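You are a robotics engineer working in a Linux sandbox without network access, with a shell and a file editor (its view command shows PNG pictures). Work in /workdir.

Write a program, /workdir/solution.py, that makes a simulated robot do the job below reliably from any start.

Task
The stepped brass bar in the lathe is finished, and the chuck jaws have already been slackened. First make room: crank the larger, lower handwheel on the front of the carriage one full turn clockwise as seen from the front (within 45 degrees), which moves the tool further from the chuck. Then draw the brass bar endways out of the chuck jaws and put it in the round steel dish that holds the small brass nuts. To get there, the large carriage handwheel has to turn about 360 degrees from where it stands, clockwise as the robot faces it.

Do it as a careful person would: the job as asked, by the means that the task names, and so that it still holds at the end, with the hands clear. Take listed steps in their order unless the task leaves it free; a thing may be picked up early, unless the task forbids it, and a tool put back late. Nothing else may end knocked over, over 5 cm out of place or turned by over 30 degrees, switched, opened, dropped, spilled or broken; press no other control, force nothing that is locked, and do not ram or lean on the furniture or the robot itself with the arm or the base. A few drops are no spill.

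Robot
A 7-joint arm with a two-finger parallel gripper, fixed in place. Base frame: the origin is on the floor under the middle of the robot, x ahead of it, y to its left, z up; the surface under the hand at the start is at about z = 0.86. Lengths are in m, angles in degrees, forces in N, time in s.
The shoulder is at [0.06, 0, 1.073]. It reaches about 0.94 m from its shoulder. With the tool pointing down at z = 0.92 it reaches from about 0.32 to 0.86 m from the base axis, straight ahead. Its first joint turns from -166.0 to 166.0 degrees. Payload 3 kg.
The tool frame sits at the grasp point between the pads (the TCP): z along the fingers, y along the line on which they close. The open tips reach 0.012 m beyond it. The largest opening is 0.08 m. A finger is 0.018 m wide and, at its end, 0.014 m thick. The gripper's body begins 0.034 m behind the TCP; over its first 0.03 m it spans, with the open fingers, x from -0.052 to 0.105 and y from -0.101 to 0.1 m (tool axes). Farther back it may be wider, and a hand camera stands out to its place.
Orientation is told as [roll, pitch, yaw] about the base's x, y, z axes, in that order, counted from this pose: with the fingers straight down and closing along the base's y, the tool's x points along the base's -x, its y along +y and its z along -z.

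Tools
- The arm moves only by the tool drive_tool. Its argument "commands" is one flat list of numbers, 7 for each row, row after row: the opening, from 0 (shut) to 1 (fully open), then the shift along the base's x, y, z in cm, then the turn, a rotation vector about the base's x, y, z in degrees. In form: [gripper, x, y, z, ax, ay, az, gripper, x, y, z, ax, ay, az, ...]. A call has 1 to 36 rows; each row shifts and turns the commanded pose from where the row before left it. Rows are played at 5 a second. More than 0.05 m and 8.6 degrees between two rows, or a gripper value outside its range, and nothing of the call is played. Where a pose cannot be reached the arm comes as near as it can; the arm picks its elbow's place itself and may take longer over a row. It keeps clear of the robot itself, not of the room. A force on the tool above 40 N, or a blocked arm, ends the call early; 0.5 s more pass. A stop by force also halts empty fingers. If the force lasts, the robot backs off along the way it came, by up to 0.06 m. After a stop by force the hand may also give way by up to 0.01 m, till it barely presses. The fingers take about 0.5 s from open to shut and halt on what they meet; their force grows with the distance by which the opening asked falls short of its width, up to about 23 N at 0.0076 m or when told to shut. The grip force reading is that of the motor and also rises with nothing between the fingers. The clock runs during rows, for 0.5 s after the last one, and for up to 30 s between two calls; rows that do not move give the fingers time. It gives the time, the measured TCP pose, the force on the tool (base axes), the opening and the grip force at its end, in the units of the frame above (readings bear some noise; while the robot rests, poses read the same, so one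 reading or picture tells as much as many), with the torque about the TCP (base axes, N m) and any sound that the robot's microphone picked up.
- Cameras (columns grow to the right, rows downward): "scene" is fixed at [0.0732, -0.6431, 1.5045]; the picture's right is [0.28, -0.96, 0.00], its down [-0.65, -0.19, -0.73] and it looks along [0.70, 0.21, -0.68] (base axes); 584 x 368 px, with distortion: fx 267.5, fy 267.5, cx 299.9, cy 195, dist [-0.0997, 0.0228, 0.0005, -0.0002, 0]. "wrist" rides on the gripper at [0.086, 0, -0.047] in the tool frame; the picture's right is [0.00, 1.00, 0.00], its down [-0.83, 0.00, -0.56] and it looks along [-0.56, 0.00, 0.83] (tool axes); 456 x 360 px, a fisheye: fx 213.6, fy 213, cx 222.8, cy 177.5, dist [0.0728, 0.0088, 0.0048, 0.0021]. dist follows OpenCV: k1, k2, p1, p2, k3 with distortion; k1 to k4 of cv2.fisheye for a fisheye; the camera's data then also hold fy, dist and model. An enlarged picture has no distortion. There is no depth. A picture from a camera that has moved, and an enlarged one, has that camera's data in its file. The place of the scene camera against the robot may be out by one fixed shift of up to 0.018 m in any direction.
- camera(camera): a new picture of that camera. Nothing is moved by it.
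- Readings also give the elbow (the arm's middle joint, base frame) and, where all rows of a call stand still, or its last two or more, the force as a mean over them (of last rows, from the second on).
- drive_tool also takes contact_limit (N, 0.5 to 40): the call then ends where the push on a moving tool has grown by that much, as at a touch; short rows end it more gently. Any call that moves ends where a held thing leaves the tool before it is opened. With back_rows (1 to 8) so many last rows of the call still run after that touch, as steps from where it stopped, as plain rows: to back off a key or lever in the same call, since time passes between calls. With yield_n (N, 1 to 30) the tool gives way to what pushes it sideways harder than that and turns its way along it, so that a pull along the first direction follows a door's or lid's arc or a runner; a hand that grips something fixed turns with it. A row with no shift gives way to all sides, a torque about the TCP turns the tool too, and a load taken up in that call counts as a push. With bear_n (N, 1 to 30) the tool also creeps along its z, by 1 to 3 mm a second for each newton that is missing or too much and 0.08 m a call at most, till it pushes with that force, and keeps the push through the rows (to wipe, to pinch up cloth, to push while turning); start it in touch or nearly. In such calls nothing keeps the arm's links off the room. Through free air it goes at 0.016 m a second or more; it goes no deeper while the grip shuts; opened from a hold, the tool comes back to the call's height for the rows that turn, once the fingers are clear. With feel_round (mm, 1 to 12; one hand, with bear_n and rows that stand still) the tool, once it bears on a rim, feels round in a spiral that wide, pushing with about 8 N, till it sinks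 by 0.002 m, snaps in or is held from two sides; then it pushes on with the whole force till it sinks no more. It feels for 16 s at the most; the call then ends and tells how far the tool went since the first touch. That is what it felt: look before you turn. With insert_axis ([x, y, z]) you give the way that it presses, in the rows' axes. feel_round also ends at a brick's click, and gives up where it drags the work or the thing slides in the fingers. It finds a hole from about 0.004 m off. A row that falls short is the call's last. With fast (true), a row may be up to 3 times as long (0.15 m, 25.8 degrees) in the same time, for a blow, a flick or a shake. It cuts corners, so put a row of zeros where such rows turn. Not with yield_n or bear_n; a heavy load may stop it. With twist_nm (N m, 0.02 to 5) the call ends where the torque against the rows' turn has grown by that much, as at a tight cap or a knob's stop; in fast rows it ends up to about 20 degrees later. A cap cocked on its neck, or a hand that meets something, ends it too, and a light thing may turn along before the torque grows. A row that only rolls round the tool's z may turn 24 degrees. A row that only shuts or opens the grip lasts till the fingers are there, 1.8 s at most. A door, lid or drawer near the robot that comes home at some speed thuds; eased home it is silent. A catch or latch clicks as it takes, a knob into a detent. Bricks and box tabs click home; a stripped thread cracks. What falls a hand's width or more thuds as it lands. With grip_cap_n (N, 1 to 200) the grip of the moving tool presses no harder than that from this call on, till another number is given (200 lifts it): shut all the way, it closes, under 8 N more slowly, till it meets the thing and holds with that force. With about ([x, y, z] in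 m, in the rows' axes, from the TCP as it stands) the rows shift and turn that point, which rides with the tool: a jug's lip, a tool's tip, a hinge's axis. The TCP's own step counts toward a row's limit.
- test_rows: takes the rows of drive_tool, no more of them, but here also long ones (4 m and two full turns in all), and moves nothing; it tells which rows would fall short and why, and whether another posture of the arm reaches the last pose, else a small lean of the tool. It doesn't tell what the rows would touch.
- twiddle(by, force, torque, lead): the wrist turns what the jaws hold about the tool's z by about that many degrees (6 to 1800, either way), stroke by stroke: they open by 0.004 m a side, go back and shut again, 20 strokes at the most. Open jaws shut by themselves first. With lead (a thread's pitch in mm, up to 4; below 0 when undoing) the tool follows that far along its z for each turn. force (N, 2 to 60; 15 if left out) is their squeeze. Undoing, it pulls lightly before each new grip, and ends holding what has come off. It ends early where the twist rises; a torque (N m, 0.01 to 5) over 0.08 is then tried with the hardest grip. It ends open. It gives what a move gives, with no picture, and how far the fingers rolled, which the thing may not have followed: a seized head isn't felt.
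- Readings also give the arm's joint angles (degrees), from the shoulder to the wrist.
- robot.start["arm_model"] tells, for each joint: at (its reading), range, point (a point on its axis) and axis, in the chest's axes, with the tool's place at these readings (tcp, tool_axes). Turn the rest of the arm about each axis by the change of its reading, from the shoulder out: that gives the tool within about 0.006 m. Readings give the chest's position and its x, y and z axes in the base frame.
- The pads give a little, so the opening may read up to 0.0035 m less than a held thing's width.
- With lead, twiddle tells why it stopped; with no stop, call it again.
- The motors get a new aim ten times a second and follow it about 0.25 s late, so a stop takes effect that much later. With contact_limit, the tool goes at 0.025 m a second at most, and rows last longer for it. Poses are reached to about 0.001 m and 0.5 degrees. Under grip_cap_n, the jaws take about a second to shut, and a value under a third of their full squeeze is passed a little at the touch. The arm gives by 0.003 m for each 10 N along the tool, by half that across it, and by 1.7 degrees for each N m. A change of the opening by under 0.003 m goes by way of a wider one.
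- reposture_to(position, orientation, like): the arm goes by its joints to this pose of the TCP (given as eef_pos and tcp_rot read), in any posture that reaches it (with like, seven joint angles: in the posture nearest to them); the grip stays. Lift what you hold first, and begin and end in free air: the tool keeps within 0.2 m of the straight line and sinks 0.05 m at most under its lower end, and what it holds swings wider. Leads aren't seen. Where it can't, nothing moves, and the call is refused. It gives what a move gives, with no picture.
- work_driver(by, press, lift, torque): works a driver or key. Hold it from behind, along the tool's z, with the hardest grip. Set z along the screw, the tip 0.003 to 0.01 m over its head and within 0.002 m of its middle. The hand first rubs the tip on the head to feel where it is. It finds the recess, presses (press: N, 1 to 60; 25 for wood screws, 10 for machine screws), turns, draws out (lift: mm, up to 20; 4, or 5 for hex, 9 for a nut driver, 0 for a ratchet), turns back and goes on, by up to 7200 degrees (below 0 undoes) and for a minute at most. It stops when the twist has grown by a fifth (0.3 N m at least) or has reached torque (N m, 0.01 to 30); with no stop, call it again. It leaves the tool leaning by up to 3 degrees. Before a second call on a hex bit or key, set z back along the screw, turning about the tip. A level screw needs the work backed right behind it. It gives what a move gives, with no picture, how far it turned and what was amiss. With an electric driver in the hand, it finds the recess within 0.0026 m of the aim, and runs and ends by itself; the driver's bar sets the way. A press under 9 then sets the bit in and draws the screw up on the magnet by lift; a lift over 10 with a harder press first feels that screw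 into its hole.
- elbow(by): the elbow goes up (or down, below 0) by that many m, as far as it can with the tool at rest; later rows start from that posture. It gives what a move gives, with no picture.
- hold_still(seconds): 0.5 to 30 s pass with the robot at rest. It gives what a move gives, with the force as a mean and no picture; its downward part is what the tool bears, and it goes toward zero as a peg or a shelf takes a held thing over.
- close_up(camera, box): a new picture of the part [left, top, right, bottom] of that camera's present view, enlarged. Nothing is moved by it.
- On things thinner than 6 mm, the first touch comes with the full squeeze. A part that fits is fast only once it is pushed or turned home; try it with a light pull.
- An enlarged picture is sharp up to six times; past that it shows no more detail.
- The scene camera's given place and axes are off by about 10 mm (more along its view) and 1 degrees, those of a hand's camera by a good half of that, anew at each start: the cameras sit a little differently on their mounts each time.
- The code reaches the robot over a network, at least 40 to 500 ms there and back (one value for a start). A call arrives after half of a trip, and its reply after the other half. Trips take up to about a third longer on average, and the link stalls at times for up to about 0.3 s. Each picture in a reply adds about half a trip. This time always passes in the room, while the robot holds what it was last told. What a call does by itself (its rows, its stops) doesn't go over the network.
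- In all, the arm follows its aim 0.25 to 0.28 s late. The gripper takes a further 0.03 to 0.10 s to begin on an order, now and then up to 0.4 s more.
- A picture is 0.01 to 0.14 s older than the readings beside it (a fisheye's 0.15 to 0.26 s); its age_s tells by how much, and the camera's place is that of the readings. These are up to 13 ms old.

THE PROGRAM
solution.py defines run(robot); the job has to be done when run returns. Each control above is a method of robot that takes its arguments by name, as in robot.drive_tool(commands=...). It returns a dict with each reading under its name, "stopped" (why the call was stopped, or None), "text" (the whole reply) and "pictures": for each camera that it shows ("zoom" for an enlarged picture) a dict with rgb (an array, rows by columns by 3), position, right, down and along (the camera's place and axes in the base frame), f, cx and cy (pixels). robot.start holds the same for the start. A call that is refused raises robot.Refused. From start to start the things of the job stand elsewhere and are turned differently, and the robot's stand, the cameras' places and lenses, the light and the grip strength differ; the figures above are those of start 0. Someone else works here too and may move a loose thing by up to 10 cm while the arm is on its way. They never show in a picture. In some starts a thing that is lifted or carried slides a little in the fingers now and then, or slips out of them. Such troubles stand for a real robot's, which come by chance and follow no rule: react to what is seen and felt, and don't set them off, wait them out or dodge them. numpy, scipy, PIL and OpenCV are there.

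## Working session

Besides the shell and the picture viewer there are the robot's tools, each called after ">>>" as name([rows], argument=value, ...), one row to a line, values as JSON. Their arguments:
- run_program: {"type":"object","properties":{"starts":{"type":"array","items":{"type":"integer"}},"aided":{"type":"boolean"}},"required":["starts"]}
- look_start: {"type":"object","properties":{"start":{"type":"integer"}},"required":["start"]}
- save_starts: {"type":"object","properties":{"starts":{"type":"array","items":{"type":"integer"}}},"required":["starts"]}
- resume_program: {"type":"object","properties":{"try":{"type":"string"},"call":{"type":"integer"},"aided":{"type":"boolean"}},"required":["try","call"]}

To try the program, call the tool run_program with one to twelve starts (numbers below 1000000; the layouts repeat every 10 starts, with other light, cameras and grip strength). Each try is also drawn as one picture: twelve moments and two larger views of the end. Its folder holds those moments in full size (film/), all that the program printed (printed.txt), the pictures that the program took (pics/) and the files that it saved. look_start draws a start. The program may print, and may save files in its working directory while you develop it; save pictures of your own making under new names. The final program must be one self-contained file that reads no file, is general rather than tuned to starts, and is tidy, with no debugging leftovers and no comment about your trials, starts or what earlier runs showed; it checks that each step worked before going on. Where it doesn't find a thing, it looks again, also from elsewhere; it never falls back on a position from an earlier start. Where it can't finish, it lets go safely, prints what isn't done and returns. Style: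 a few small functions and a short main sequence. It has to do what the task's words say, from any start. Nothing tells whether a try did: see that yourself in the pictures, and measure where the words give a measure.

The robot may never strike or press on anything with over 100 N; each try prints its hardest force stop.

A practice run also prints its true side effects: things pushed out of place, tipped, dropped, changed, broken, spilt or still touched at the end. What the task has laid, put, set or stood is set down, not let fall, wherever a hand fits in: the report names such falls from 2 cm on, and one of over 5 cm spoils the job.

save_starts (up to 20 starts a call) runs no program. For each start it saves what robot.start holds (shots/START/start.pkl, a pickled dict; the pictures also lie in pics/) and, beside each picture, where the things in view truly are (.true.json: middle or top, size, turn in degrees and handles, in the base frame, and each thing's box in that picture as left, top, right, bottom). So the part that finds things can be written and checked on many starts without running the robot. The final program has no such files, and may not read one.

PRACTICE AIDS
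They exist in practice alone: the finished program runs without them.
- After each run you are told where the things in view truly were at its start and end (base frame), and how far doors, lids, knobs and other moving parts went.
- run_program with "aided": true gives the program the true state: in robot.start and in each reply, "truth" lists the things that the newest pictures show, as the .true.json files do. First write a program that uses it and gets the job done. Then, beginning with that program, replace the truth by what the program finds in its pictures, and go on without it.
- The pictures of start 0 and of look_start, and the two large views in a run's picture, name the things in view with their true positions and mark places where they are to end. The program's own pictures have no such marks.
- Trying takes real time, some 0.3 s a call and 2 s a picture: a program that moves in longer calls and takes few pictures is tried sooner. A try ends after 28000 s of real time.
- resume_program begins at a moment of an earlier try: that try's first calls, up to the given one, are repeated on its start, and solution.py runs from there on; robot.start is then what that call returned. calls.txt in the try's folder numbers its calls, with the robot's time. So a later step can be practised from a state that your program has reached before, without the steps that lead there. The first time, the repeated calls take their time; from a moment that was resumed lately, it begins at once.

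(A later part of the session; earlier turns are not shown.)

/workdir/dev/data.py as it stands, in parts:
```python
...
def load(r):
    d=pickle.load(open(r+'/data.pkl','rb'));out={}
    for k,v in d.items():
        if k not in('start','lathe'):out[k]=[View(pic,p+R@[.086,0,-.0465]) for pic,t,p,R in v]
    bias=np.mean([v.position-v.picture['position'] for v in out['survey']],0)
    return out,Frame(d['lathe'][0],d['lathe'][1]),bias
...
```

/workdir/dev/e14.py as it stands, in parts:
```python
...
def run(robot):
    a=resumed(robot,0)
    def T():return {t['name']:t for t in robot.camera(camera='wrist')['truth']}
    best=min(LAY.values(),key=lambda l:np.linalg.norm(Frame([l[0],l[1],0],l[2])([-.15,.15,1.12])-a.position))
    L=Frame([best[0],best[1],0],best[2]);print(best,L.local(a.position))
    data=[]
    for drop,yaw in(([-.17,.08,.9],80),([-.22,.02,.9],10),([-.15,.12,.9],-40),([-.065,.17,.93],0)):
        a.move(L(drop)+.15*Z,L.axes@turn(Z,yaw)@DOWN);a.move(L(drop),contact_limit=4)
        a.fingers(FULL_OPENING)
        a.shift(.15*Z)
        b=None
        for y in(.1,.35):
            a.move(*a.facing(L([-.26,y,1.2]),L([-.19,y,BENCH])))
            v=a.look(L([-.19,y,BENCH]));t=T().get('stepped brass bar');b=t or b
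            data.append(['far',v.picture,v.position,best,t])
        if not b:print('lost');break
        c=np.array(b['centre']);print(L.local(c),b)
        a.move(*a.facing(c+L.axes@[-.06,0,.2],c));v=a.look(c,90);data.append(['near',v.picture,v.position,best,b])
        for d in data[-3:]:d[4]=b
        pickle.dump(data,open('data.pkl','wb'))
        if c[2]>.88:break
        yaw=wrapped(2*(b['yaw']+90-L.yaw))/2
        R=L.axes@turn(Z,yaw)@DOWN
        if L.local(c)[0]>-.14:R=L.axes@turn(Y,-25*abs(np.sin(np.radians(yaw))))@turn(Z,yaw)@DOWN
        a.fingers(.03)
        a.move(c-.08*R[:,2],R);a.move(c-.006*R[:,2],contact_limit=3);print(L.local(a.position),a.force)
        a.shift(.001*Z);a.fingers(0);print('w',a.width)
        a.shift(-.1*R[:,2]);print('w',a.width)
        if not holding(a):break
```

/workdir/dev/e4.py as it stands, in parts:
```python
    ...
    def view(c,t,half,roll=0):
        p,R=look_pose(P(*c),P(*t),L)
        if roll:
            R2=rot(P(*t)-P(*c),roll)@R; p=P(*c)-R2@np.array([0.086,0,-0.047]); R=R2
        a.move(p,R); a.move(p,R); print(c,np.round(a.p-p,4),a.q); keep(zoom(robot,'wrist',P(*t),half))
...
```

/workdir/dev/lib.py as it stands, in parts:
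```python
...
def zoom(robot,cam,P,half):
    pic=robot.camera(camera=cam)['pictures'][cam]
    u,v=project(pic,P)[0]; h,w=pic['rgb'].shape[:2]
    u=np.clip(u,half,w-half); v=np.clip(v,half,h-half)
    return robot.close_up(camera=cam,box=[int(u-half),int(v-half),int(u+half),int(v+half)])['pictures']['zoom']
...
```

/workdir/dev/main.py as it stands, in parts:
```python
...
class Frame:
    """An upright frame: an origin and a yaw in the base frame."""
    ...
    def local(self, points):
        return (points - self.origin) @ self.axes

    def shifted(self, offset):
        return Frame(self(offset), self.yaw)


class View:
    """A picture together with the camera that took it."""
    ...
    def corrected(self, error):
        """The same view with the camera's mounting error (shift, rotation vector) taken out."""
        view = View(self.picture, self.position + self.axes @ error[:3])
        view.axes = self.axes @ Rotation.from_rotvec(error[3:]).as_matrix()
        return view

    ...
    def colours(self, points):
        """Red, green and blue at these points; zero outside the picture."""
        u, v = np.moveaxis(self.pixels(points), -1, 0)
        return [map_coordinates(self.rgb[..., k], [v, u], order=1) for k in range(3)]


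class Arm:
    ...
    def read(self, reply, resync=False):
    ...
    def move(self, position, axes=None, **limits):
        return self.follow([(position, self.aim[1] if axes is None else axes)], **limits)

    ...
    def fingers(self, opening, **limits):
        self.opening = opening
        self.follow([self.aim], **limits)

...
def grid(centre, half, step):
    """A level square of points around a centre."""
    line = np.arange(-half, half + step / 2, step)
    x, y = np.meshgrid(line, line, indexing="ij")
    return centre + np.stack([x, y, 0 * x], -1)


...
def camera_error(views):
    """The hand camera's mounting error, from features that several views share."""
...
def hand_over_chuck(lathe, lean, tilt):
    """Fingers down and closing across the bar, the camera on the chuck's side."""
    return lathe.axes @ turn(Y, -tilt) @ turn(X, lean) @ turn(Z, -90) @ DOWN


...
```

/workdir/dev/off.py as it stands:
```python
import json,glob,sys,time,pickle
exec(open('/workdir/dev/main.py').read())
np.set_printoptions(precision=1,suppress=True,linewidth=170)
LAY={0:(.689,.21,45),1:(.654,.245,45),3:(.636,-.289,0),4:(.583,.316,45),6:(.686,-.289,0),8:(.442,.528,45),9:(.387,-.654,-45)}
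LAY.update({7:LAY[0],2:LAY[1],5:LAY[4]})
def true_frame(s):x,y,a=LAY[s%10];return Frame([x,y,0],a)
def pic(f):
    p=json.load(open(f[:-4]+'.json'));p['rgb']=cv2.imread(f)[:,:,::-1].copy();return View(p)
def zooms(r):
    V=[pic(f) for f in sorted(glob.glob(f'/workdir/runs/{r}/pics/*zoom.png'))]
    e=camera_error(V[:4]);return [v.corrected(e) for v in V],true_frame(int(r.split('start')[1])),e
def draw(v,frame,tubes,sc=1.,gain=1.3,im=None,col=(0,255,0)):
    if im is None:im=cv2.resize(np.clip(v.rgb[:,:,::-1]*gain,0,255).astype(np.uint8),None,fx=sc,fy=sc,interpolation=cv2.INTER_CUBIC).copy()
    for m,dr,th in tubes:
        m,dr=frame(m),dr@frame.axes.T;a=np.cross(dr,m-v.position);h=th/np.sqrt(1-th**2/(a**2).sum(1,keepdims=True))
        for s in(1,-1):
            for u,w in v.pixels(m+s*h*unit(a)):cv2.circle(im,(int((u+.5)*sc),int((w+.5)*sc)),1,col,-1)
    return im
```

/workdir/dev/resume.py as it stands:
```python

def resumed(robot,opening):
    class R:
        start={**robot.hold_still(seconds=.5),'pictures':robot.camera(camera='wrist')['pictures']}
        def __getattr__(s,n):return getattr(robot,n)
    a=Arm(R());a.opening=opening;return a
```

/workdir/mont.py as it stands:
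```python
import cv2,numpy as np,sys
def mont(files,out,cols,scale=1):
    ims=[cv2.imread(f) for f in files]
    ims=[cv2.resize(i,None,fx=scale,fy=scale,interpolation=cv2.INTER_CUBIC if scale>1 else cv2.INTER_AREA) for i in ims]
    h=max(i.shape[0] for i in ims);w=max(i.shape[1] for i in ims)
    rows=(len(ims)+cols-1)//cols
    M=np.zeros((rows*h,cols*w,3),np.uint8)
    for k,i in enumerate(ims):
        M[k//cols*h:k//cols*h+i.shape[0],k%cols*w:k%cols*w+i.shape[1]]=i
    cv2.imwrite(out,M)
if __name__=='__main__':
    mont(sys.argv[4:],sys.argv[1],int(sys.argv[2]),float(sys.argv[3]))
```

>>> resume_program(try="019_start31", call=99, aided=true)

```text
start 31: the program ran to its end; ended at 281 s after 86 calls; force stops 1, the hardest at 40 N; side effects: brass blank is still touched; picture: runs/022_start31/film.png
truly, at the start (base frame, m): large carriage handwheel middle [0.64, 0.231, 0.92], turned to 1890.0 degrees (shut 0.0, open 360.0); stepped brass bar middle [0.592, 0.483, 1.051], turned 45.0 degrees; steel parts dish middle [0.163, 0.33, 0.881], turned 40.0 degrees; direction switch middle [0.394, 0.486, 0.985], turned to 45.0 degrees (shut -45.0, open 45.0); black rubber mat middle [0.47, 0.613, 1.127], turned -45.0 degrees; speed dial middle [0.34, 0.541, 0.987], turned to 40.0 degrees (shut -120.0, open 120.0); chuck jaw middle [0.574, 0.469, 1.045], slid to 0.0008 (shut -0.001, open 0.009); lathe chuck middle [0.564, 0.511, 1.052], turned to -0.0 degrees (shut 0.0, open 360.0); chuck jaw middle [0.594, 0.488, 1.075], slid to 0.0008 (shut -0.001, open 0.009); red stop button middle [0.392, 0.488, 0.932], slid to -0.0 (shut 0.0, open 0.005); green start button middle [0.336, 0.546, 0.932], slid to -0.0 (shut 0.0, open 0.005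); swarf-covered tool holder middle [0.67, 0.335, 1.073], turned -45.0 degrees; tool post lever middle [0.673, 0.278, 1.101], turned to 0.0 degrees (shut 0.0, open 90.0); belt door middle [0.37, 0.711, 1.015], turned to 0.0 degrees (shut 0.0, open 88.0); spare union nut middle [0.183, 0.347, 0.878], turned 40.0 degrees; spare union nut middle [0.186, 0.317, 0.878], turned 132.0 degrees
truly, at the end (base frame, m): large carriage handwheel middle [0.655, 0.217, 0.92], turned to 2253.2 degrees (shut 0.0, open 360.0); stepped brass bar middle [0.452, 0.282, 0.974], turned 145.0 degrees; steel parts dish middle [0.163, 0.33, 0.881], turned 40.0 degrees; direction switch middle [0.394, 0.486, 0.985], turned to 45.0 degrees (shut -45.0, open 45.0); cross slide handwheel middle [0.64, 0.183, 0.998], turned to 0.2 degrees (shut 0.0, open 360.0); red stop button middle [0.392, 0.488, 0.932], slid to -0.0 (shut 0.0, open 0.005); chuck jaw middle [0.574, 0.469, 1.045], slid to 0.0008 (shut -0.001, open 0.009); swarf-covered tool holder middle [0.684, 0.321, 1.073], turned -45.0 degrees; lathe chuck middle [0.564, 0.511, 1.052], turned to 0.0 degrees (shut 0.0, open 360.0); tool post lever middle [0.688, 0.264, 1.101], turned to 0.0 degrees (shut 0.0, open 90.0); chuck jaw middle [0.594, 0.488, 1.075], slid to 0.0008 (shut -0.001, open 0.009); top slide middle [0.718, 0.267, 1.038], slid to -0.0 (shut -0.008, open 0.03); speed dial middle [0.34, 0.541, 0.987], turned to 40.0 degrees (shut -120.0, open 120.0); cross slide middle [0.733, 0.272, 1.004], slid to 0.0 (shut -0.02, open 0.012); green start button middle [0.336, 0.546, 0.932], slid to -0.0 (shut 0.0, open 0.005); feed lever middle [0.718, 0.158, 0.93], turned to 0.1 degrees (shut 0.0, open 50.0)
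truly, parts that move: large carriage handwheel turns from 0 (shut) to 360 (open) degrees: 1890 at the start, 1890 to 2253.2 on the way, 2253.2 at the end; direction switch turns from -45 (shut) to 45 (open) degrees: 45 at the start, 45 to 45 on the way, 45 at the end; speed dial turns from -120 (shut) to 120 (open) degrees: 40 at the start, 40 to 40 on the way, 40 at the end; chuck jaw slides from -1 (shut) to 9 (open) mm: 0.8 at the start, 0.8 to 0.8 on the way, 0.8 at the end; lathe chuck turns from 0 (shut) to 360 (open) degrees: -0 at the start, -0 to -0 on the way, 0 at the end; red stop button slides from 0 (shut) to 5 (open) mm: -0 at the start, -0 to -0 on the way, -0 at the end; green start button slides from 0 (shut) to 5 (open) mm: -0 at the start, -0 to -0 on the way, -0 at the end; tool post lever turns from 0 (shut) to 90 (open) degrees: 0 at the start, 0 to 0 on the way, 0 at the end
(0.654, 0.245, 45) [-0.14863385  0.15117943  1.1183    ]
[-0.16192745  0.06576093  0.864     ] {'name': 'stepped brass bar', 'centre': [0.493, 0.177, 0.864], 'size': [0.008, 0.009, 0.08], 'yaw': 39.0, 'tilt': 90, 'foot_top_z': [0.858, 0.87]}
STOP stopped in row 2: the force on the tool changed by as much a
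[-0.16305882  0.06646804  0.8725    ] [0.1 0.6 0.1]
w 0.008
w 0.008
[-0.22344574  0.02828427  0.864     ] {'name': 'stepped brass bar', 'centre': [0.476, 0.107, 0.864], 'size': [0.008, 0.009, 0.08], 'yaw': 144.0, 'tilt': 90, 'foot_top_z': [0.858, 0.87]}
STOP stopped in row 2: the force on the tool passed its limit at 
[-0.22365787  0.02807214  0.8724    ] [-0.3 -0.1 -0.8]
w 0.0077
w 0.0077
[-0.15132085  0.12020815  0.864     ] {'name': 'stepped brass bar', 'centre': [0.462, 0.223, 0.864], 'size': [0.008, 0.009, 0.08], 'yaw': 95.0, 'tilt': 90, 'foot_top_z': [0.858, 0.87]}
STOP stopped in row 2: the force on the tool changed by as much a
[-0.15209867  0.12070313  0.8723    ] [0.2 0.  0.2]
w 0.0077
w 0.0077
[-0.10889444  0.16970563  0.875     ] {'name': 'stepped brass bar', 'centre': [0.457, 0.288, 0.875], 'size': [0.008, 0.009, 0.08], 'yaw': 144.0, 'tilt': 73, 'foot_top_z': [0.858, 0.893]}
[-0.10896515  0.16906923  0.8817    ] [0.2 0.  0.2]
w 0.0071
w 0.0071
```

```bash
cd /workdir && python3 mont.py /tmp/a.png 4 0.75 $(ls runs/022_start31/pics/*zoom.png | tail -12 | sed -n '1p;3p;4p;6p;7p;9p;10p;12p')
```

```text
(no output)
```

View /tmp/a.png

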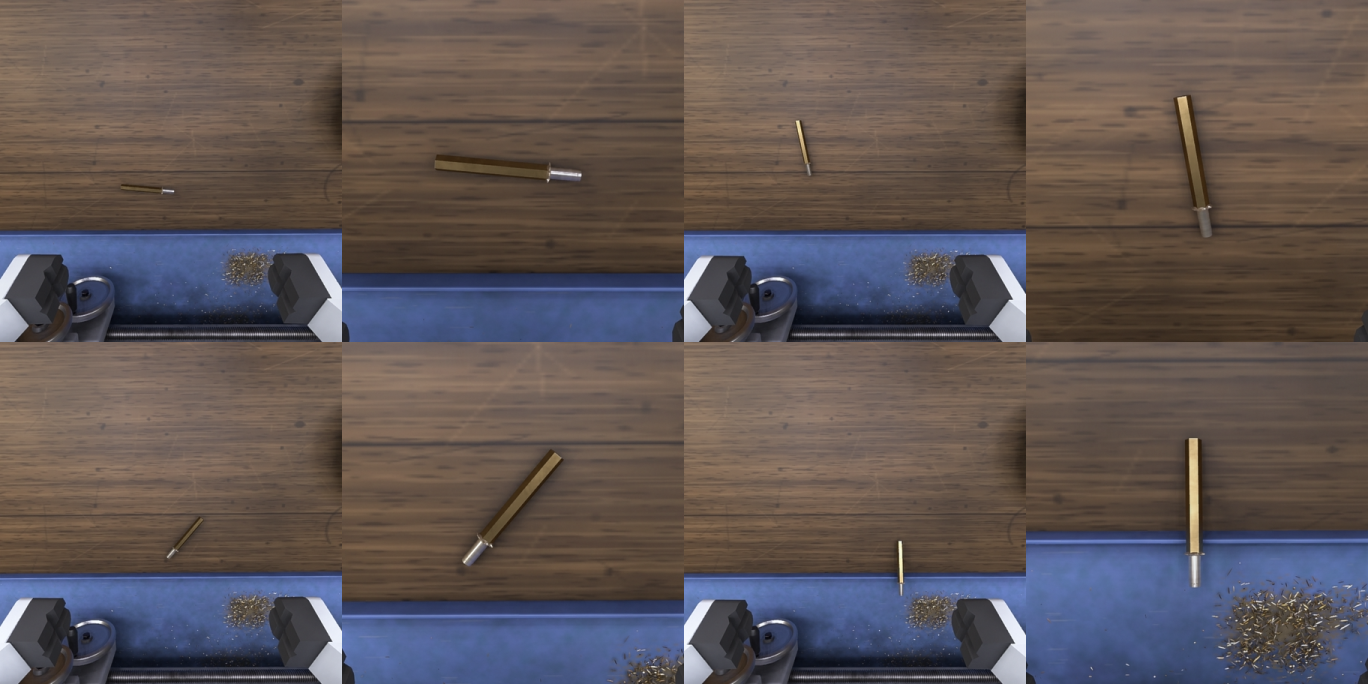

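```bash
cd /workdir && sed -i 's/a.move(c-.006\*R\[:,2\],contact_limit=3)/a.move(c-.0105*R[:,2],contact_limit=3)/; s/a.shift(.001\*Z);a.fingers(0)/a.fingers(0)/; s/\[-.17,.08,.9\],80/[-.17,.4,.9],85/; s/\[-.065,.17,.93\],0/[-.075,.19,.93],50/' dev/e14.py && cat dev/main.py dev/resume.py dev/e14.py > solution.py
```

```text
(no output)
```

>>> resume_program(try="019_start44", call=102, aided=true)

```text
start 44: the program ran to its end; ended at 187 s after 22 calls; force stops 0; side effects: none; picture: runs/023_start44/film.png
truly, at the start (base frame, m): large carriage handwheel middle [0.569, 0.302, 0.92], turned to 1890.0 degrees (shut 0.0, open 360.0); stepped brass bar middle [0.521, 0.553, 1.051], turned 45.0 degrees; steel parts dish middle [0.243, 0.255, 0.881], turned -143.0 degrees; tool post lever middle [0.603, 0.349, 1.101], turned to 0.0 degrees (shut 0.0, open 90.0); cross slide handwheel middle [0.555, 0.268, 0.998], turned to 0.0 degrees (shut 0.0, open 360.0); top slide middle [0.633, 0.352, 1.038], slid to -0.0 (shut -0.008, open 0.03); swarf-covered tool holder middle [0.599, 0.406, 1.073], turned -45.0 degrees; small top slide handwheel middle [0.711, 0.273, 1.033], turned to 0.0 degrees (shut 0.0, open 360.0); cross slide middle [0.648, 0.357, 1.004], slid to 0.0 (shut -0.02, open 0.012); feed lever middle [0.633, 0.243, 0.93], turned to 0.0 degrees (shut 0.0, open 50.0); tailstock quill middle [0.761, 0.314, 1.052], slid to 0.0 (shut 0.0, open 0.036); lathe carriage middle [0.675, 0.37, 0.967], slid to 0.105 (shut -0.024, open 0.13); tailstock clamp lever middle [0.808, 0.193, 1.043], turned to 0.0 degrees (shut 0.0, open 60.0); chuck jaw middle [0.504, 0.539, 1.045], slid to 0.0008 (shut -0.001, open 0.009); chuck jaw middle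 [0.523, 0.559, 1.075], slid to 0.0008 (shut -0.001, open 0.009); spare union nut middle [0.269, 0.256, 0.878], turned -97.0 degrees
truly, at the end (base frame, m): large carriage handwheel middle [0.584, 0.288, 0.92], turned to 2256.0 degrees (shut 0.0, open 360.0); stepped brass bar middle [0.188, 0.466, 0.864], turned 130.0 degrees; steel parts dish middle [0.243, 0.255, 0.881], turned -143.0 degrees; direction switch middle [0.323, 0.557, 0.985], turned to 45.0 degrees (shut -45.0, open 45.0); speed dial middle [0.269, 0.611, 0.987], turned to 40.0 degrees (shut -120.0, open 120.0); red stop button middle [0.321, 0.559, 0.932], slid to -0.0 (shut 0.0, open 0.005); green start button middle [0.266, 0.616, 0.932], slid to -0.0 (shut 0.0, open 0.005); spare union nut middle [0.25, 0.28, 0.878], turned -74.0 degrees; spare union nut middle [0.221, 0.27, 0.878], turned -51.0 degrees; spare union nut middle [0.269, 0.256, 0.878], turned -97.0 degrees; spare union nut middle [0.222, 0.24, 0.878], turned -143.0 degrees; spare union nut middle [0.251, 0.231, 0.878], turned -120.0 degrees; red isolator switch middle [0.068, 0.696, 0.93], turned to 90.0 degrees (shut 0.0, open 90.0); lathe chuck middle [0.493, 0.581, 1.052], turned to -0.0 degrees (shut 0.0, open 360.0); belt door middle [0.299, 0.782, 1.015], turned to 0.0 degrees (shut 0.0, open 88.0); swarf-covered tool holder middle [0.613, 0.391, 1.073], turned -45.0 degrees
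truly, parts that move: large carriage handwheel turns from 0 (shut) to 360 (open) degrees: 1890 at the start, 1890 to 2256 on the way, 2256 at the end; tool post lever turns from 0 (shut) to 90 (open) degrees: 0 at the start, 0 to 0 on the way, 0 at the end; cross slide handwheel turns from 0 (shut) to 360 (open) degrees: 0 at the start, 0 to 0.2 on the way, 0.2 at the end; top slide slides from -8 (shut) to 30 (open) mm: -0 at the start, -0 to -0 on the way, -0 at the end; small top slide handwheel turns from 0 (shut) to 360 (open) degrees: 0 at the start, 0 to 0 on the way, 0 at the end; cross slide slides from -20 (shut) to 12 (open) mm: 0 at the start, 0 to 0 on the way, 0 at the end; feed lever turns from 0 (shut) to 50 (open) degrees: 0 at the start, 0 to 0.1 on the way, 0.1 at the end; tailstock quill slides from 0 (shut) to 36 (open) mm: 0 at the start, 0 to 0 on the way, 0 at the end
(0.583, 0.316, 45) [-0.15132085  0.14976522  1.1194    ]
[-0.17324116  0.3853732   0.864     ] {'name': 'stepped brass bar', 'centre': [0.188, 0.466, 0.864], 'size': [0.008, 0.009, 0.08], 'yaw': 114.0, 'tilt': 90, 'foot_top_z': [0.86, 0.868]}
STOP stopped in row 2: the force on the tool changed by as much a
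[-0.17027131  0.38268619  0.8801    ] [ 0.  -0.5 -0.4]
w 0.0
w 0.0
```

```bash
cd /workdir && cat > dev/t9.py <<'EOF'
exec(open('/workdir/dev/off.py').read())
from scipy.ndimage import uniform_filter
def find_bar(view, centre, half):
    """A frame along the bar that lies flat near the centre, at its middle; None if there is none."""
    found = []
    for yaw in range(0, 180, 4):
        points = Frame(centre, yaw)(grid(0 * Z, half + 0.045, 0.0015))
        _, green, blue = view.colours(points)
        yellow = uniform_filter(np.log((green + 8) / (blue + 8)), (11, 3))
        ridge = yellow - np.maximum(np.roll(yellow, 6, 1), np.roll(yellow, -6, 1))
        strip = np.minimum(ridge, yellow - np.median(yellow[green > 0]))
        along = np.array([np.roll(strip, shift, 0) for shift in range(-15, 16, 5)])
        score = (along.min(0) + along.mean(0)) / 2 * (np.linalg.norm(points - centre, axis=-1) < half)
        i, j = np.unravel_index(score.argmax(), score.shape)
        steel_end = np.sign(abs(ridge[i + 27, j]) - abs(ridge[i - 27, j]))
        found.append((score[i, j], Frame(points[i, j], yaw).shifted(0.009 * steel_end * X)))
    score, bar = max(found, key=lambda pair: pair[0])
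    return bar, score
if __name__=='__main__':
  for r in sorted(glob.glob('/workdir/runs/02*/data.pkl')):
    for k,p,pos,lay,b in pickle.load(open(r,'rb')):
        v=View(p,pos);L=Frame([*lay[:2],0],lay[2])
        c=v.position+v.axes[:,2]*(.866-v.position[2])/v.axes[2,2]
        t=time.time();f,s=find_bar(v,c,.2 if k=='far' else .05)
        print(r[14:25],k,round(float(s),2),1000*(f.origin-b['centre']),f.yaw,(b['yaw']+90)%180,1000*L.local(f.origin),round(time.time()-t,1))
  for r in sorted(glob.glob('/workdir/runs/01[689]_*')):
    F=sorted(glob.glob(r+'/pics/*zoom.png'));txt=open(r+'/printed.txt').read()
    if 'dish' not in txt:continue
    import re
    c=np.array([float(x) for x in re.search(r'dish.*?\[(.*?)\]',txt).group(1).split()]);c[2]=.878
    e=camera_error([pic(f) for f in F[:4]])
    o=[find_bar(pic(F[i]).corrected(e),c,.06) for i in(-1,-3)]
    print(r[14:],[round(float(s),2) for f,s in o],(o[0][0].origin).round(3)*1000,o[0][0].yaw)
EOF
python3 dev/t9.py
```

```text
021_start30 far 0.09 [-48.    6.1   2. ] 176 132.0 [-247.4  265.9  866. ] 3.6
021_start30 far 0.04 [-36.3  -3.3   2. ] 104 132.0 [-245.8  251.   866. ] 3.1
021_start30 near 0.05 [-31.6 -16.4   2. ] 104 132.0 [-251.7  238.4  866. ] 0.8
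022_start31 far 0.25 [-0.  -4.6  2. ] 128 129.0 [-165.2   62.5  866. ] 3.0
022_start31 far 0.04 [-223.5  173.5    2. ] 136 129.0 [-197.3  346.5  866. ] 3.3
022_start31 near 0.3 [-1.3 -4.3  2. ] 128 129.0 [-165.9   63.6  866. ] 0.8
022_start31 far 0.3 [-2.7 -2.2  2. ] 56 54.0 [-227.    28.6  866. ] 3.6
022_start31 far 0.04 [-209.   246.4    2. ] 136 54.0 [-197.   350.3  866. ] 3.9
022_start31 near 0.24 [-1.4 -1.   2. ] 52 54.0 [-225.2   28.6  866. ] 0.8
022_start31 far 0.27 [-1.4 -4.2  2. ] 4 5.0 [-155.2  118.2  866. ] 3.8
022_start31 far 0.04 [-187.6  122.8    2. ] 136 5.0 [-197.1  339.7  866. ] 3.6
022_start31 near 0.31 [ 0.2 -5.6  2. ] 4 5.0 [-155.1  116.1  866. ] 0.7
022_start31 far 0.11 [ 2.8  5.6 -9. ] 56 54.0 [-103.   171.7  866. ] 3.8
022_start31 far 0.17 [ 2.2 -8.5 -9. ] 32 54.0 [-113.3  162.1  866. ] 3.9
022_start31 near 0.24 [-4.  -3.9 -9. ] 44 54.0 [-114.4  169.7  866. ] 0.8
023_start44 far 0.04 [  65.2 -186.8    2. ] 128 24.0 [-259.2  207.2  866. ] 3.7
023_start44 far 0.27 [ 4.2 -2.3  2. ] 132 24.0 [-171.9  380.8  866. ] 3.4
023_start44 near 0.34 [ 2.7 -0.9  2. ] 132 24.0 [-172.   382.8  866. ] 0.8
016_start21 [0.34, 0.12] [176. 367. 878.] 168
016_start28 [0.32, 0.13] [180. 456. 878.] 52
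018_start22 [0.13, 0.13] [329. 215. 878.] 84
018_start23 [0.33, 0.15] [454.  73. 878.] 176
018_start25 [0.32, 0.13] [223. 429. 878.] 136
018_start27 [0.24, 0.16] [257. 402. 878.] 104
018_start29 [0.14, 0.13] [ 541. -176.  878.] 68
019_start30 [0.28, 0.14] [357. 212. 878.] 100
019_start31 [0.33, 0.12] [153. 371. 878.] 168
019_start32 [0.33, 0.15] [309. 255. 878.] 164
019_start36 [0.32, 0.14] [423.  14. 878.] 104
019_start38 [0.31, 0.12] [137. 520. 878.] 16
019_start44 [0.15, 0.14] [273. 278. 878.] 128
```

```bash
cd /workdir && python3 - <<'EOF'
s=open('dev/t9.py').read()
a=s.index("        yellow = uniform_filter(np.log");b=s.index("    score, bar = max(")
s=s[:a]+'''        yellow = uniform_filter(np.log((green + 8) / (blue + 8)), 3)
        mean = uniform_filter(yellow, (39, 1))
        beside = np.maximum(np.roll(mean, 6, 1), np.roll(mean, -6, 1)).clip(np.median(yellow[green > 0]))
        score = 0.75 * minimum_filter(yellow, (33, 1)) + 0.25 * mean - beside
        score[np.linalg.norm(points - centre, axis=-1) > half] = -1
        i, j = np.unravel_index(score.argmax(), score.shape)
        ahead, behind = (abs(yellow[i + end, j] - yellow[i + end, [j - 6, j + 6]].mean()) for end in (27, -27))
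        found.append((score[i, j], Frame(points[i, j], yaw).shifted(0.009 * np.sign(ahead - behind) * X)))
'''+s[b:]
s=s.replace("import uniform_filter","import uniform_filter,minimum_filter").replace("range(0, 180, 4)","range(0, 180, 3)")
open('dev/t9.py','w').write(s)
EOF
python3 dev/t9.py
```

```text
021_start30 far 0.03 [ 256.1 -179.8    2. ] 129 132.0 [-163.8  -80.5  866. ] 4.8
021_start30 far 0.03 [-98.1 125.3   2. ] 135 132.0 [-198.6  385.7  866. ] 4.7
021_start30 near -0.0 [45.   9.1  2. ] 126 132.0 [-179.5  202.3  866. ] 1.0
022_start31 far 0.23 [-0.9 -4.5  2. ] 132 129.0 [-165.8   63.2  866. ] 5.2
022_start31 far 0.03 [-248.2  175.9    2. ] 132 129.0 [-213.   365.6  866. ] 4.7
022_start31 near 0.29 [-0.3 -5.4  2. ] 129 129.0 [-166.    62.1  866. ] 1.0
022_start31 far 0.3 [-1.2 -2.4  2. ] 54 54.0 [-226.    27.4  866. ] 4.8
022_start31 far 0.03 [-209.2  246.9    2. ] 132 54.0 [-196.8  350.8  866. ] 4.3
022_start31 near 0.24 [-5.  -4.1  2. ] 57 54.0 [-229.9   28.9  866. ] 0.7
022_start31 far 0.26 [-2.7 -3.7  2. ] 6 5.0 [-155.9  119.5  866. ] 4.3
022_start31 far 0.03 [-38.1  51.9   2. ] 132 5.0 [-141.6  183.8  866. ] 4.7
022_start31 near 0.33 [ 0.4 -5.5  2. ] 6 5.0 [-154.9  116.   866. ] 0.8
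022_start31 far 0.16 [ 1.6  3.3 -9. ] 54 54.0 [-105.4  170.9  866. ] 4.8
022_start31 far 0.12 [ 4.1 -5.3 -9. ] 30 54.0 [-109.8  163.1  866. ] 5.0
022_start31 near 0.24 [-4.9 -5.1 -9. ] 45 54.0 [-115.9  169.5  866. ] 1.0
023_start44 far 0.04 [ 293.1 -317.6    2. ] 135 24.0 [-190.6  -46.4  866. ] 4.2
023_start44 far 0.26 [ 4.2 -2.3  2. ] 132 24.0 [-171.9  380.8  866. ] 4.6
023_start44 near 0.35 [1.7 0.1 2. ] 129 24.0 [-171.9  384.3  866. ] 0.8
016_start21 [0.33, -0.01] [176. 367. 878.] 168
016_start28 [0.3, 0.01] [179. 458. 878.] 54
018_start22 [0.23, 0.01] [331. 212. 878.] 84
018_start23 [0.33, 0.03] [453.  73. 878.] 177
018_start25 [0.32, 0.0] [222. 430. 878.] 138
018_start27 [0.29, 0.03] [253. 417. 878.] 105
018_start29 [0.26, -0.0] [ 507. -204.  878.] 174
019_start30 [0.3, 0.01] [357. 211. 878.] 99
019_start31 [0.33, 0.01] [169. 368. 878.] 168
019_start32 [0.33, 0.01] [309. 255. 878.] 165
019_start36 [0.31, 0.01] [424.  11. 878.] 102
019_start38 [0.3, -0.01] [138. 520. 878.] 15
019_start44 [0.23, 0.01] [285. 261. 878.] 126
```

```bash
cd /workdir; cat > dev/e13.py <<'EOF'
def run(robot):
    a=resumed(robot,0.022)
    L=Frame([.686,-.289,0],0)
    R=hand_over_chuck(L,10,16);g=L([.124,.186,1.051])-.005*R[:,2]
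    def drive(d,**k):
        rows=a.rows([(a.aim[0]+d,a.aim[1])],.04);a.aim=(a.aim[0]+d,a.aim[1])
        r=robot.drive_tool(commands=sum(rows,[]),**k);a.read(r)
        print('   ',np.round(1000*(a.position-g)@R,1),np.round(a.force@R),r['ft_torque'],r['gripper_width'],(r['stopped'] or '')[:260])
        return not r['stopped']
    for off in([0,0,0],[0,1,0],[0,-1,0],[0,2,0],[0,-2,0],[0,0,2],[0,0,-2]):
        print(off)
        a.fingers(.022);p=g+R@off/1000;a.move(p,R);a.fingers(0,grip_cap_n=200)
        print('   ',np.round(1000*(a.position-g)@R,1),np.round(a.force@R),a.width)
        drive(-.014*Y,contact_limit=15)
        drive(Y*(p-a.aim[0])[1],contact_limit=15)
EOF
cat dev/main.py dev/resume.py dev/e13.py | grep -v "print('STOP'" > solution.py
```

```text
(no output)
```

>>> resume_program(try="019_start36", call=95)

```text
start 36: the program ran to its end; ended at 172 s after 37 calls; force stops 0; side effects: brass blank is still touched; picture: runs/024_start36/film.png
truly, at the start (base frame, m): large carriage handwheel middle [0.666, -0.289, 0.92], turned to 1890.0 degrees (shut 0.0, open 360.0); stepped brass bar middle [0.81, -0.077, 1.051], turned 0.0 degrees; steel parts dish middle [0.385, 0.002, 0.881], turned -20.0 degrees; speed dial middle [0.673, 0.142, 0.987], turned to 40.0 degrees (shut -120.0, open 120.0); direction switch middle [0.672, 0.065, 0.985], turned to 45.0 degrees (shut -45.0, open 45.0); spare union nut middle [0.401, 0.023, 0.878], turned 3.0 degrees; red isolator switch middle [0.59, 0.344, 0.93], turned to 90.0 degrees (shut 0.0, open 90.0); spare union nut middle [0.37, 0.023, 0.878], turned 26.0 degrees; spare union nut middle [0.409, -0.007, 0.878], turned -20.0 degrees; spare union nut middle [0.36, -0.005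, 0.878], turned 49.0 degrees; green start button middle [0.674, 0.148, 0.932], slid to -0.0 (shut 0.0, open 0.005); spare union nut middle [0.384, -0.024, 0.878], turned 72.0 degrees; red stop button middle [0.673, 0.068, 0.932], slid to -0.0 (shut 0.0, open 0.005); black rubber mat middle [0.816, 0.101, 1.127], turned -90.0 degrees
truly, at the end (base frame, m): large carriage handwheel middle [0.666, -0.309, 0.92], turned to 2251.5 degrees (shut 0.0, open 360.0); stepped brass bar middle [0.811, -0.11, 1.046], turned -28.0 degrees; steel parts dish middle [0.385, 0.002, 0.881], turned -20.0 degrees; lathe chuck middle [0.809, -0.038, 1.052], turned to 0.1 degrees (shut 0.0, open 360.0); swarf-covered tool holder middle [0.76, -0.257, 1.073], turned -90.0 degrees; tool post lever middle [0.723, -0.3, 1.101], turned to 0.0 degrees (shut 0.0, open 90.0); black rubber mat middle [0.816, 0.101, 1.127], turned -90.0 degrees; top slide middle [0.747, -0.318, 1.038], slid to -0.0 (shut -0.008, open 0.03); direction switch middle [0.672, 0.065, 0.985], turned to 45.0 degrees (shut -45.0, open 45.0); cross slide middle [0.76, -0.326, 1.004], slid to 0.0 (shut -0.02, open 0.012); lathe carriage middle [0.789, -0.336, 0.967], slid to 0.1251 (shut -0.024, open 0.13); red stop button middle [0.673, 0.068, 0.932], slid to -0.0 (shut 0.0, open 0.005); cross slide handwheel middle [0.632, -0.324, 0.998], turned to 0.2 degrees (shut 0.0, open 360.0); speed dial middle [0.673, 0.142, 0.987], turned to 40.0 degrees (shut -120.0, open 120.0); tailstock quill middle [0.81, -0.416, 1.052], slid to 0.0 (shut 0.0, open 0.036); small top slide handwheel middle [0.746, -0.429, 1.033], turned to 0.0 degrees (shut 0.0, open 360.0)
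truly, parts that move: large carriage handwheel turns from 0 (shut) to 360 (open) degrees: 1890 at the start, 1890 to 2251.5 on the way, 2251.5 at the end; speed dial turns from -120 (shut) to 120 (open) degrees: 40 at the start, 40 to 40 on the way, 40 at the end; direction switch turns from -45 (shut) to 45 (open) degrees: 45 at the start, 45 to 45 on the way, 45 at the end; red isolator switch turns from 0 (shut) to 90 (open) degrees: 90 at the start, 90 to 90 on the way, 90 at the end; green start button slides from 0 (shut) to 5 (open) mm: -0 at the start, -0 to -0 on the way, -0 at the end; red stop button slides from 0 (shut) to 5 (open) mm: -0 at the start, -0 to -0 on the way, -0 at the end; tool post lever turns from 0 (shut) to 90 (open) degrees: 0 at the start, 0 to 0 on the way, 0 at the end; cross slide handwheel turns from 0 (shut) to 360 (open) degrees: 0 at the start, 0 to 0.2 on the way, 0.2 at the end
[0, 0, 0]
    [ 0.5 -0.7 -0.8] [0. 1. 0.] 0.0078
    [-14.2  -0.1  -2.7] [-0.  0. -0.] [0.0, 0.0, -0.01] 0.0078 
    [-0.  -0.7 -1.1] [0. 2. 0.] [-0.01, -0.02, -0.05] 0.0078 
[0, 1, 0]
    [-0.1 -0.6 -1.3] [-0.  1.  0.] 0.0069
    [-13.7  -0.4  -2.4] [ 1. -2. -2.] [0.07, 0.0, 0.04] 0.0069 
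    [ 0.6  0.2 -1.2] [-0. -2. -2.] [-0.01, 0.02, 0.02] 0.0071 
[0, -1, 0]
    [-0.4 -0.7 -1.1] [-1.  4. -1.] 0.0079
    [-12.7  -1.   -3.4] [1. 7. 1.] [0.16, -0.14, -0.2] 0.0079 
    [-0.9 -0.7 -2.1] [-2.  5. -1.] [0.03, -0.02, -0.1] 0.0078 
[0, 2, 0]
    [-0.7  0.5 -0.3] [ 0. -6. -1.] 0.0072
    [-14.5   1.2  -2.8] [-1. -1.  1.] [-0.15, 0.0, 0.06] 0.0071 
    [-0.6  1.5 -2. ] [-1. -2.  1.] [-0.09, 0.0, 0.01] 0.0071 
[0, -2, 0]
    [-0.2 -0.9 -1.5] [-1.  5.  1.] 0.0068
    [-12.6  -1.   -3.7] [2. 6. 0.] [0.05, -0.03, -0.19] 0.0068 
    [-2.4 -1.2 -1.6] [-4.  6.  1.] [0.0, 0.0, -0.17] 0.0068 
[0, 0, 2]
    [-0.7 -0.3  1.2] [-0. -0.  0.] 0.0073
    [-13.1  -0.7  -0.9] [ 1.  1. -1.] [0.02, 0.02, -0.03] 0.0073 
    [ 0.4 -0.6  0.7] [-0. -1. -0.] [-0.05, 0.0, -0.01] 0.0073 
[0, 0, -2]
    [-0.1 -0.8 -3.3] [-0. -0. -1.] 0.0069
    [-13.6  -0.8  -4.9] [-0.  1. -1.] [-0.02, 0.06, -0.01] 0.007 
    [-2.6 -0.5 -3.2] [-3.  2.  0.] [0.03, -0.02, -0.06] 0.0069
```

```bash
cd /workdir && cat > dev/e13.py <<'EOF'
def run(robot):
    a=resumed(robot,0.022)
    L=Frame([.686,-.289,0],0)
    R=hand_over_chuck(L,10,16);g=L([.124,.186,1.051])-.005*R[:,2]
    def drive(d,**k):
        rows=a.rows([(a.aim[0]+d,a.aim[1])],.04);a.aim=(a.aim[0]+d,a.aim[1])
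        r=robot.drive_tool(commands=sum(rows,[]),**k);a.read(r)
        print('   ',np.round(1000*(a.position-g),1),np.round(a.force),r['gripper_width'],(r['stopped'] or '')[20:300])
        return not r['stopped']
    for dx,dz in((0,0),(0,1.5),(0,-1.5),(1,0),(-1,0),(1,-1.5),(-1,-1.5),(0,0),(0,1.5)):
        a.fingers(.022);p=g+dx*X/1000;a.move(p,R);a.fingers(0,grip_cap_n=200)
        t={t['name']:t for t in robot.camera(camera='scene')['truth']}.get('stepped brass bar',{})
        print(dx,dz,np.round(a.force),a.width,t.get('centre'),t.get('tilt'))
        drive(-.019*Y+dz*Z/1000,contact_limit=15)
        drive(p-a.aim[0],contact_limit=15)
EOF
cat dev/main.py dev/resume.py dev/e13.py | grep -v "print('STOP'" > solution.py
```

```text
(no output)
```

>>> resume_program(try="019_start36", call=95, aided=true)

```text
start 36: the program ran to its end; ended at 187 s after 56 calls; force stops 0; side effects: brass blank was dropped, not set down; stepped brass bar was let fall 16 cm into its place; picture: runs/025_start36/film.png
truly, at the start (base frame, m): large carriage handwheel middle [0.666, -0.289, 0.92], turned to 1890.0 degrees (shut 0.0, open 360.0); stepped brass bar middle [0.81, -0.077, 1.051], turned 0.0 degrees; steel parts dish middle [0.385, 0.002, 0.881], turned -20.0 degrees; speed dial middle [0.673, 0.142, 0.987], turned to 40.0 degrees (shut -120.0, open 120.0); direction switch middle [0.672, 0.065, 0.985], turned to 45.0 degrees (shut -45.0, open 45.0); spare union nut middle [0.401, 0.023, 0.878], turned 3.0 degrees; red isolator switch middle [0.59, 0.344, 0.93], turned to 90.0 degrees (shut 0.0, open 90.0); spare union nut middle [0.37, 0.023, 0.878], turned 26.0 degrees; spare union nut middle [0.409, -0.007, 0.878], turned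 -20.0 degrees; spare union nut middle [0.36, -0.005, 0.878], turned 49.0 degrees; green start button middle [0.674, 0.148, 0.932], slid to -0.0 (shut 0.0, open 0.005); spare union nut middle [0.384, -0.024, 0.878], turned 72.0 degrees; red stop button middle [0.673, 0.068, 0.932], slid to -0.0 (shut 0.0, open 0.005); black rubber mat middle [0.816, 0.101, 1.127], turned -90.0 degrees
truly, at the end (base frame, m): large carriage handwheel middle [0.666, -0.309, 0.92], turned to 2251.5 degrees (shut 0.0, open 360.0); steel parts dish middle [0.385, 0.002, 0.881], turned -20.0 degrees; lathe chuck middle [0.809, -0.038, 1.052], turned to 0.0 degrees (shut 0.0, open 360.0); swarf-covered tool holder middle [0.76, -0.257, 1.073], turned -90.0 degrees; black rubber mat middle [0.816, 0.101, 1.127], turned -90.0 degrees; tool post lever middle [0.723, -0.3, 1.101], turned to 0.0 degrees (shut 0.0, open 90.0); top slide middle [0.747, -0.318, 1.038], slid to -0.0 (shut -0.008, open 0.03); direction switch middle [0.672, 0.065, 0.985], turned to 45.0 degrees (shut -45.0, open 45.0); cross slide middle [0.76, -0.326, 1.004], slid to 0.0 (shut -0.02, open 0.012); lathe carriage middle [0.789, -0.336, 0.967], slid to 0.1251 (shut -0.024, open 0.13); red stop button middle [0.673, 0.068, 0.932], slid to -0.0 (shut 0.0, open 0.005); cross slide handwheel middle [0.632, -0.324, 0.998], turned to 0.2 degrees (shut 0.0, open 360.0); speed dial middle [0.673, 0.142, 0.987], turned to 40.0 degrees (shut -120.0, open 120.0); tailstock quill middle [0.81, -0.416, 1.052], slid to 0.0 (shut 0.0, open 0.036); small top slide handwheel middle [0.746, -0.429, 1.033], turned to 0.0 degrees (shut 0.0, open 360.0); feed lever middle [0.669, -0.396, 0.93], turned to 0.1 degrees (shut 0.0, open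 50.0)
truly, parts that move: large carriage handwheel turns from 0 (shut) to 360 (open) degrees: 1890 at the start, 1890 to 2251.5 on the way, 2251.5 at the end; speed dial turns from -120 (shut) to 120 (open) degrees: 40 at the start, 40 to 40 on the way, 40 at the end; direction switch turns from -45 (shut) to 45 (open) degrees: 45 at the start, 45 to 45 on the way, 45 at the end; red isolator switch turns from 0 (shut) to 90 (open) degrees: 90 at the start, 90 to 90 on the way, 90 at the end; green start button slides from 0 (shut) to 5 (open) mm: -0 at the start, -0 to -0 on the way, -0 at the end; red stop button slides from 0 (shut) to 5 (open) mm: -0 at the start, -0 to -0 on the way, -0 at the end; lathe chuck turns from 0 (shut) to 360 (open) degrees: -0 at the start, -0 to 0.1 on the way, 0 at the end; tool post lever turns from 0 (shut) to 90 (open) degrees: 0 at the start, 0 to 0 on the way, 0 at the end
0 0 [1. 0. 0.] 0.0078 None None
    [ -0.4 -19.3   0.2] [ 0. -0.  0.] 0.0078 
    [-0.9 -0.9  0.9] [ 2. -1.  1.] 0.0078 
0 1.5 [ 4. -0.  1.] 0.0076 None None
    [ -0.8 -18.8   0.5] [1. 0. 0.] 0.0076 
    [-0.5 -2.   0.3] [-2. -4.  1.] 0.0076 
0 -1.5 [0. 1. 1.] 0.0069 None None
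    [-0.4 -2.4  1.2] [ 2.  1. -0.] 0.0069 e force on the tool changed by as much as was asked; the commanded pose now lies on the row's line, as far along as the tool got
    [-0.4 -2.4  1.2] [-0. -2.  4.] 0.0069 
1 0 [-2.  1.  1.] 0.0074 None None
    [ -0.1 -18.2  -1.1] [0. 0. 0.] 0.0074 
    [ 0.7  0.6 -0.5] [-3. -2. -1.] 0.0074 
-1 0 [ 2. -0. -0.] 0.0074 None None
    [ -1.  -18.7  -0.6] [2. 1. 1.] 0.0074 
    [-0.7 -0.1 -0.5] [ 4. -2.  2.] 0.0074 
1 -1.5 [-2.  0. -0.] 0.0078 None None
    [  0.7 -16.6  -2.1] [-0.  0.  0.] 0.0078 
    [ 0.5  0.9 -0.2] [-3. -2. -1.] 0.0078 
-1 -1.5 [2. 0. 1.] 0.0074 [0.811, -0.111, 1.045] 103
    [ -2.4 -17.2  -2.7] [0. 0. 0.] 0.0074 
    [ -1.6 -14.2  -1.8] [0. 0. 0.] 0.0074 e force on the tool changed by as much as was asked; the commanded pose now lies on the row's line, as far along as the tool got
0 0 [-0.  1.  1.] 0.0001 None None
    [ -0.3 -19.5  -0.9] [ 1. -0.  1.] 0.0001 
    [-0.2 -0.1  0.5] [-0.  0.  0.] 0.0001 
0 1.5 [-0. -1.  1.] 0.0001 None None
    [ -0.6 -18.2   1.5] [ 0. -0. -0.] 0.0001 
    [ 0.4  0.5 -0.4] [ 0.  0. -1.] 0.0001
```

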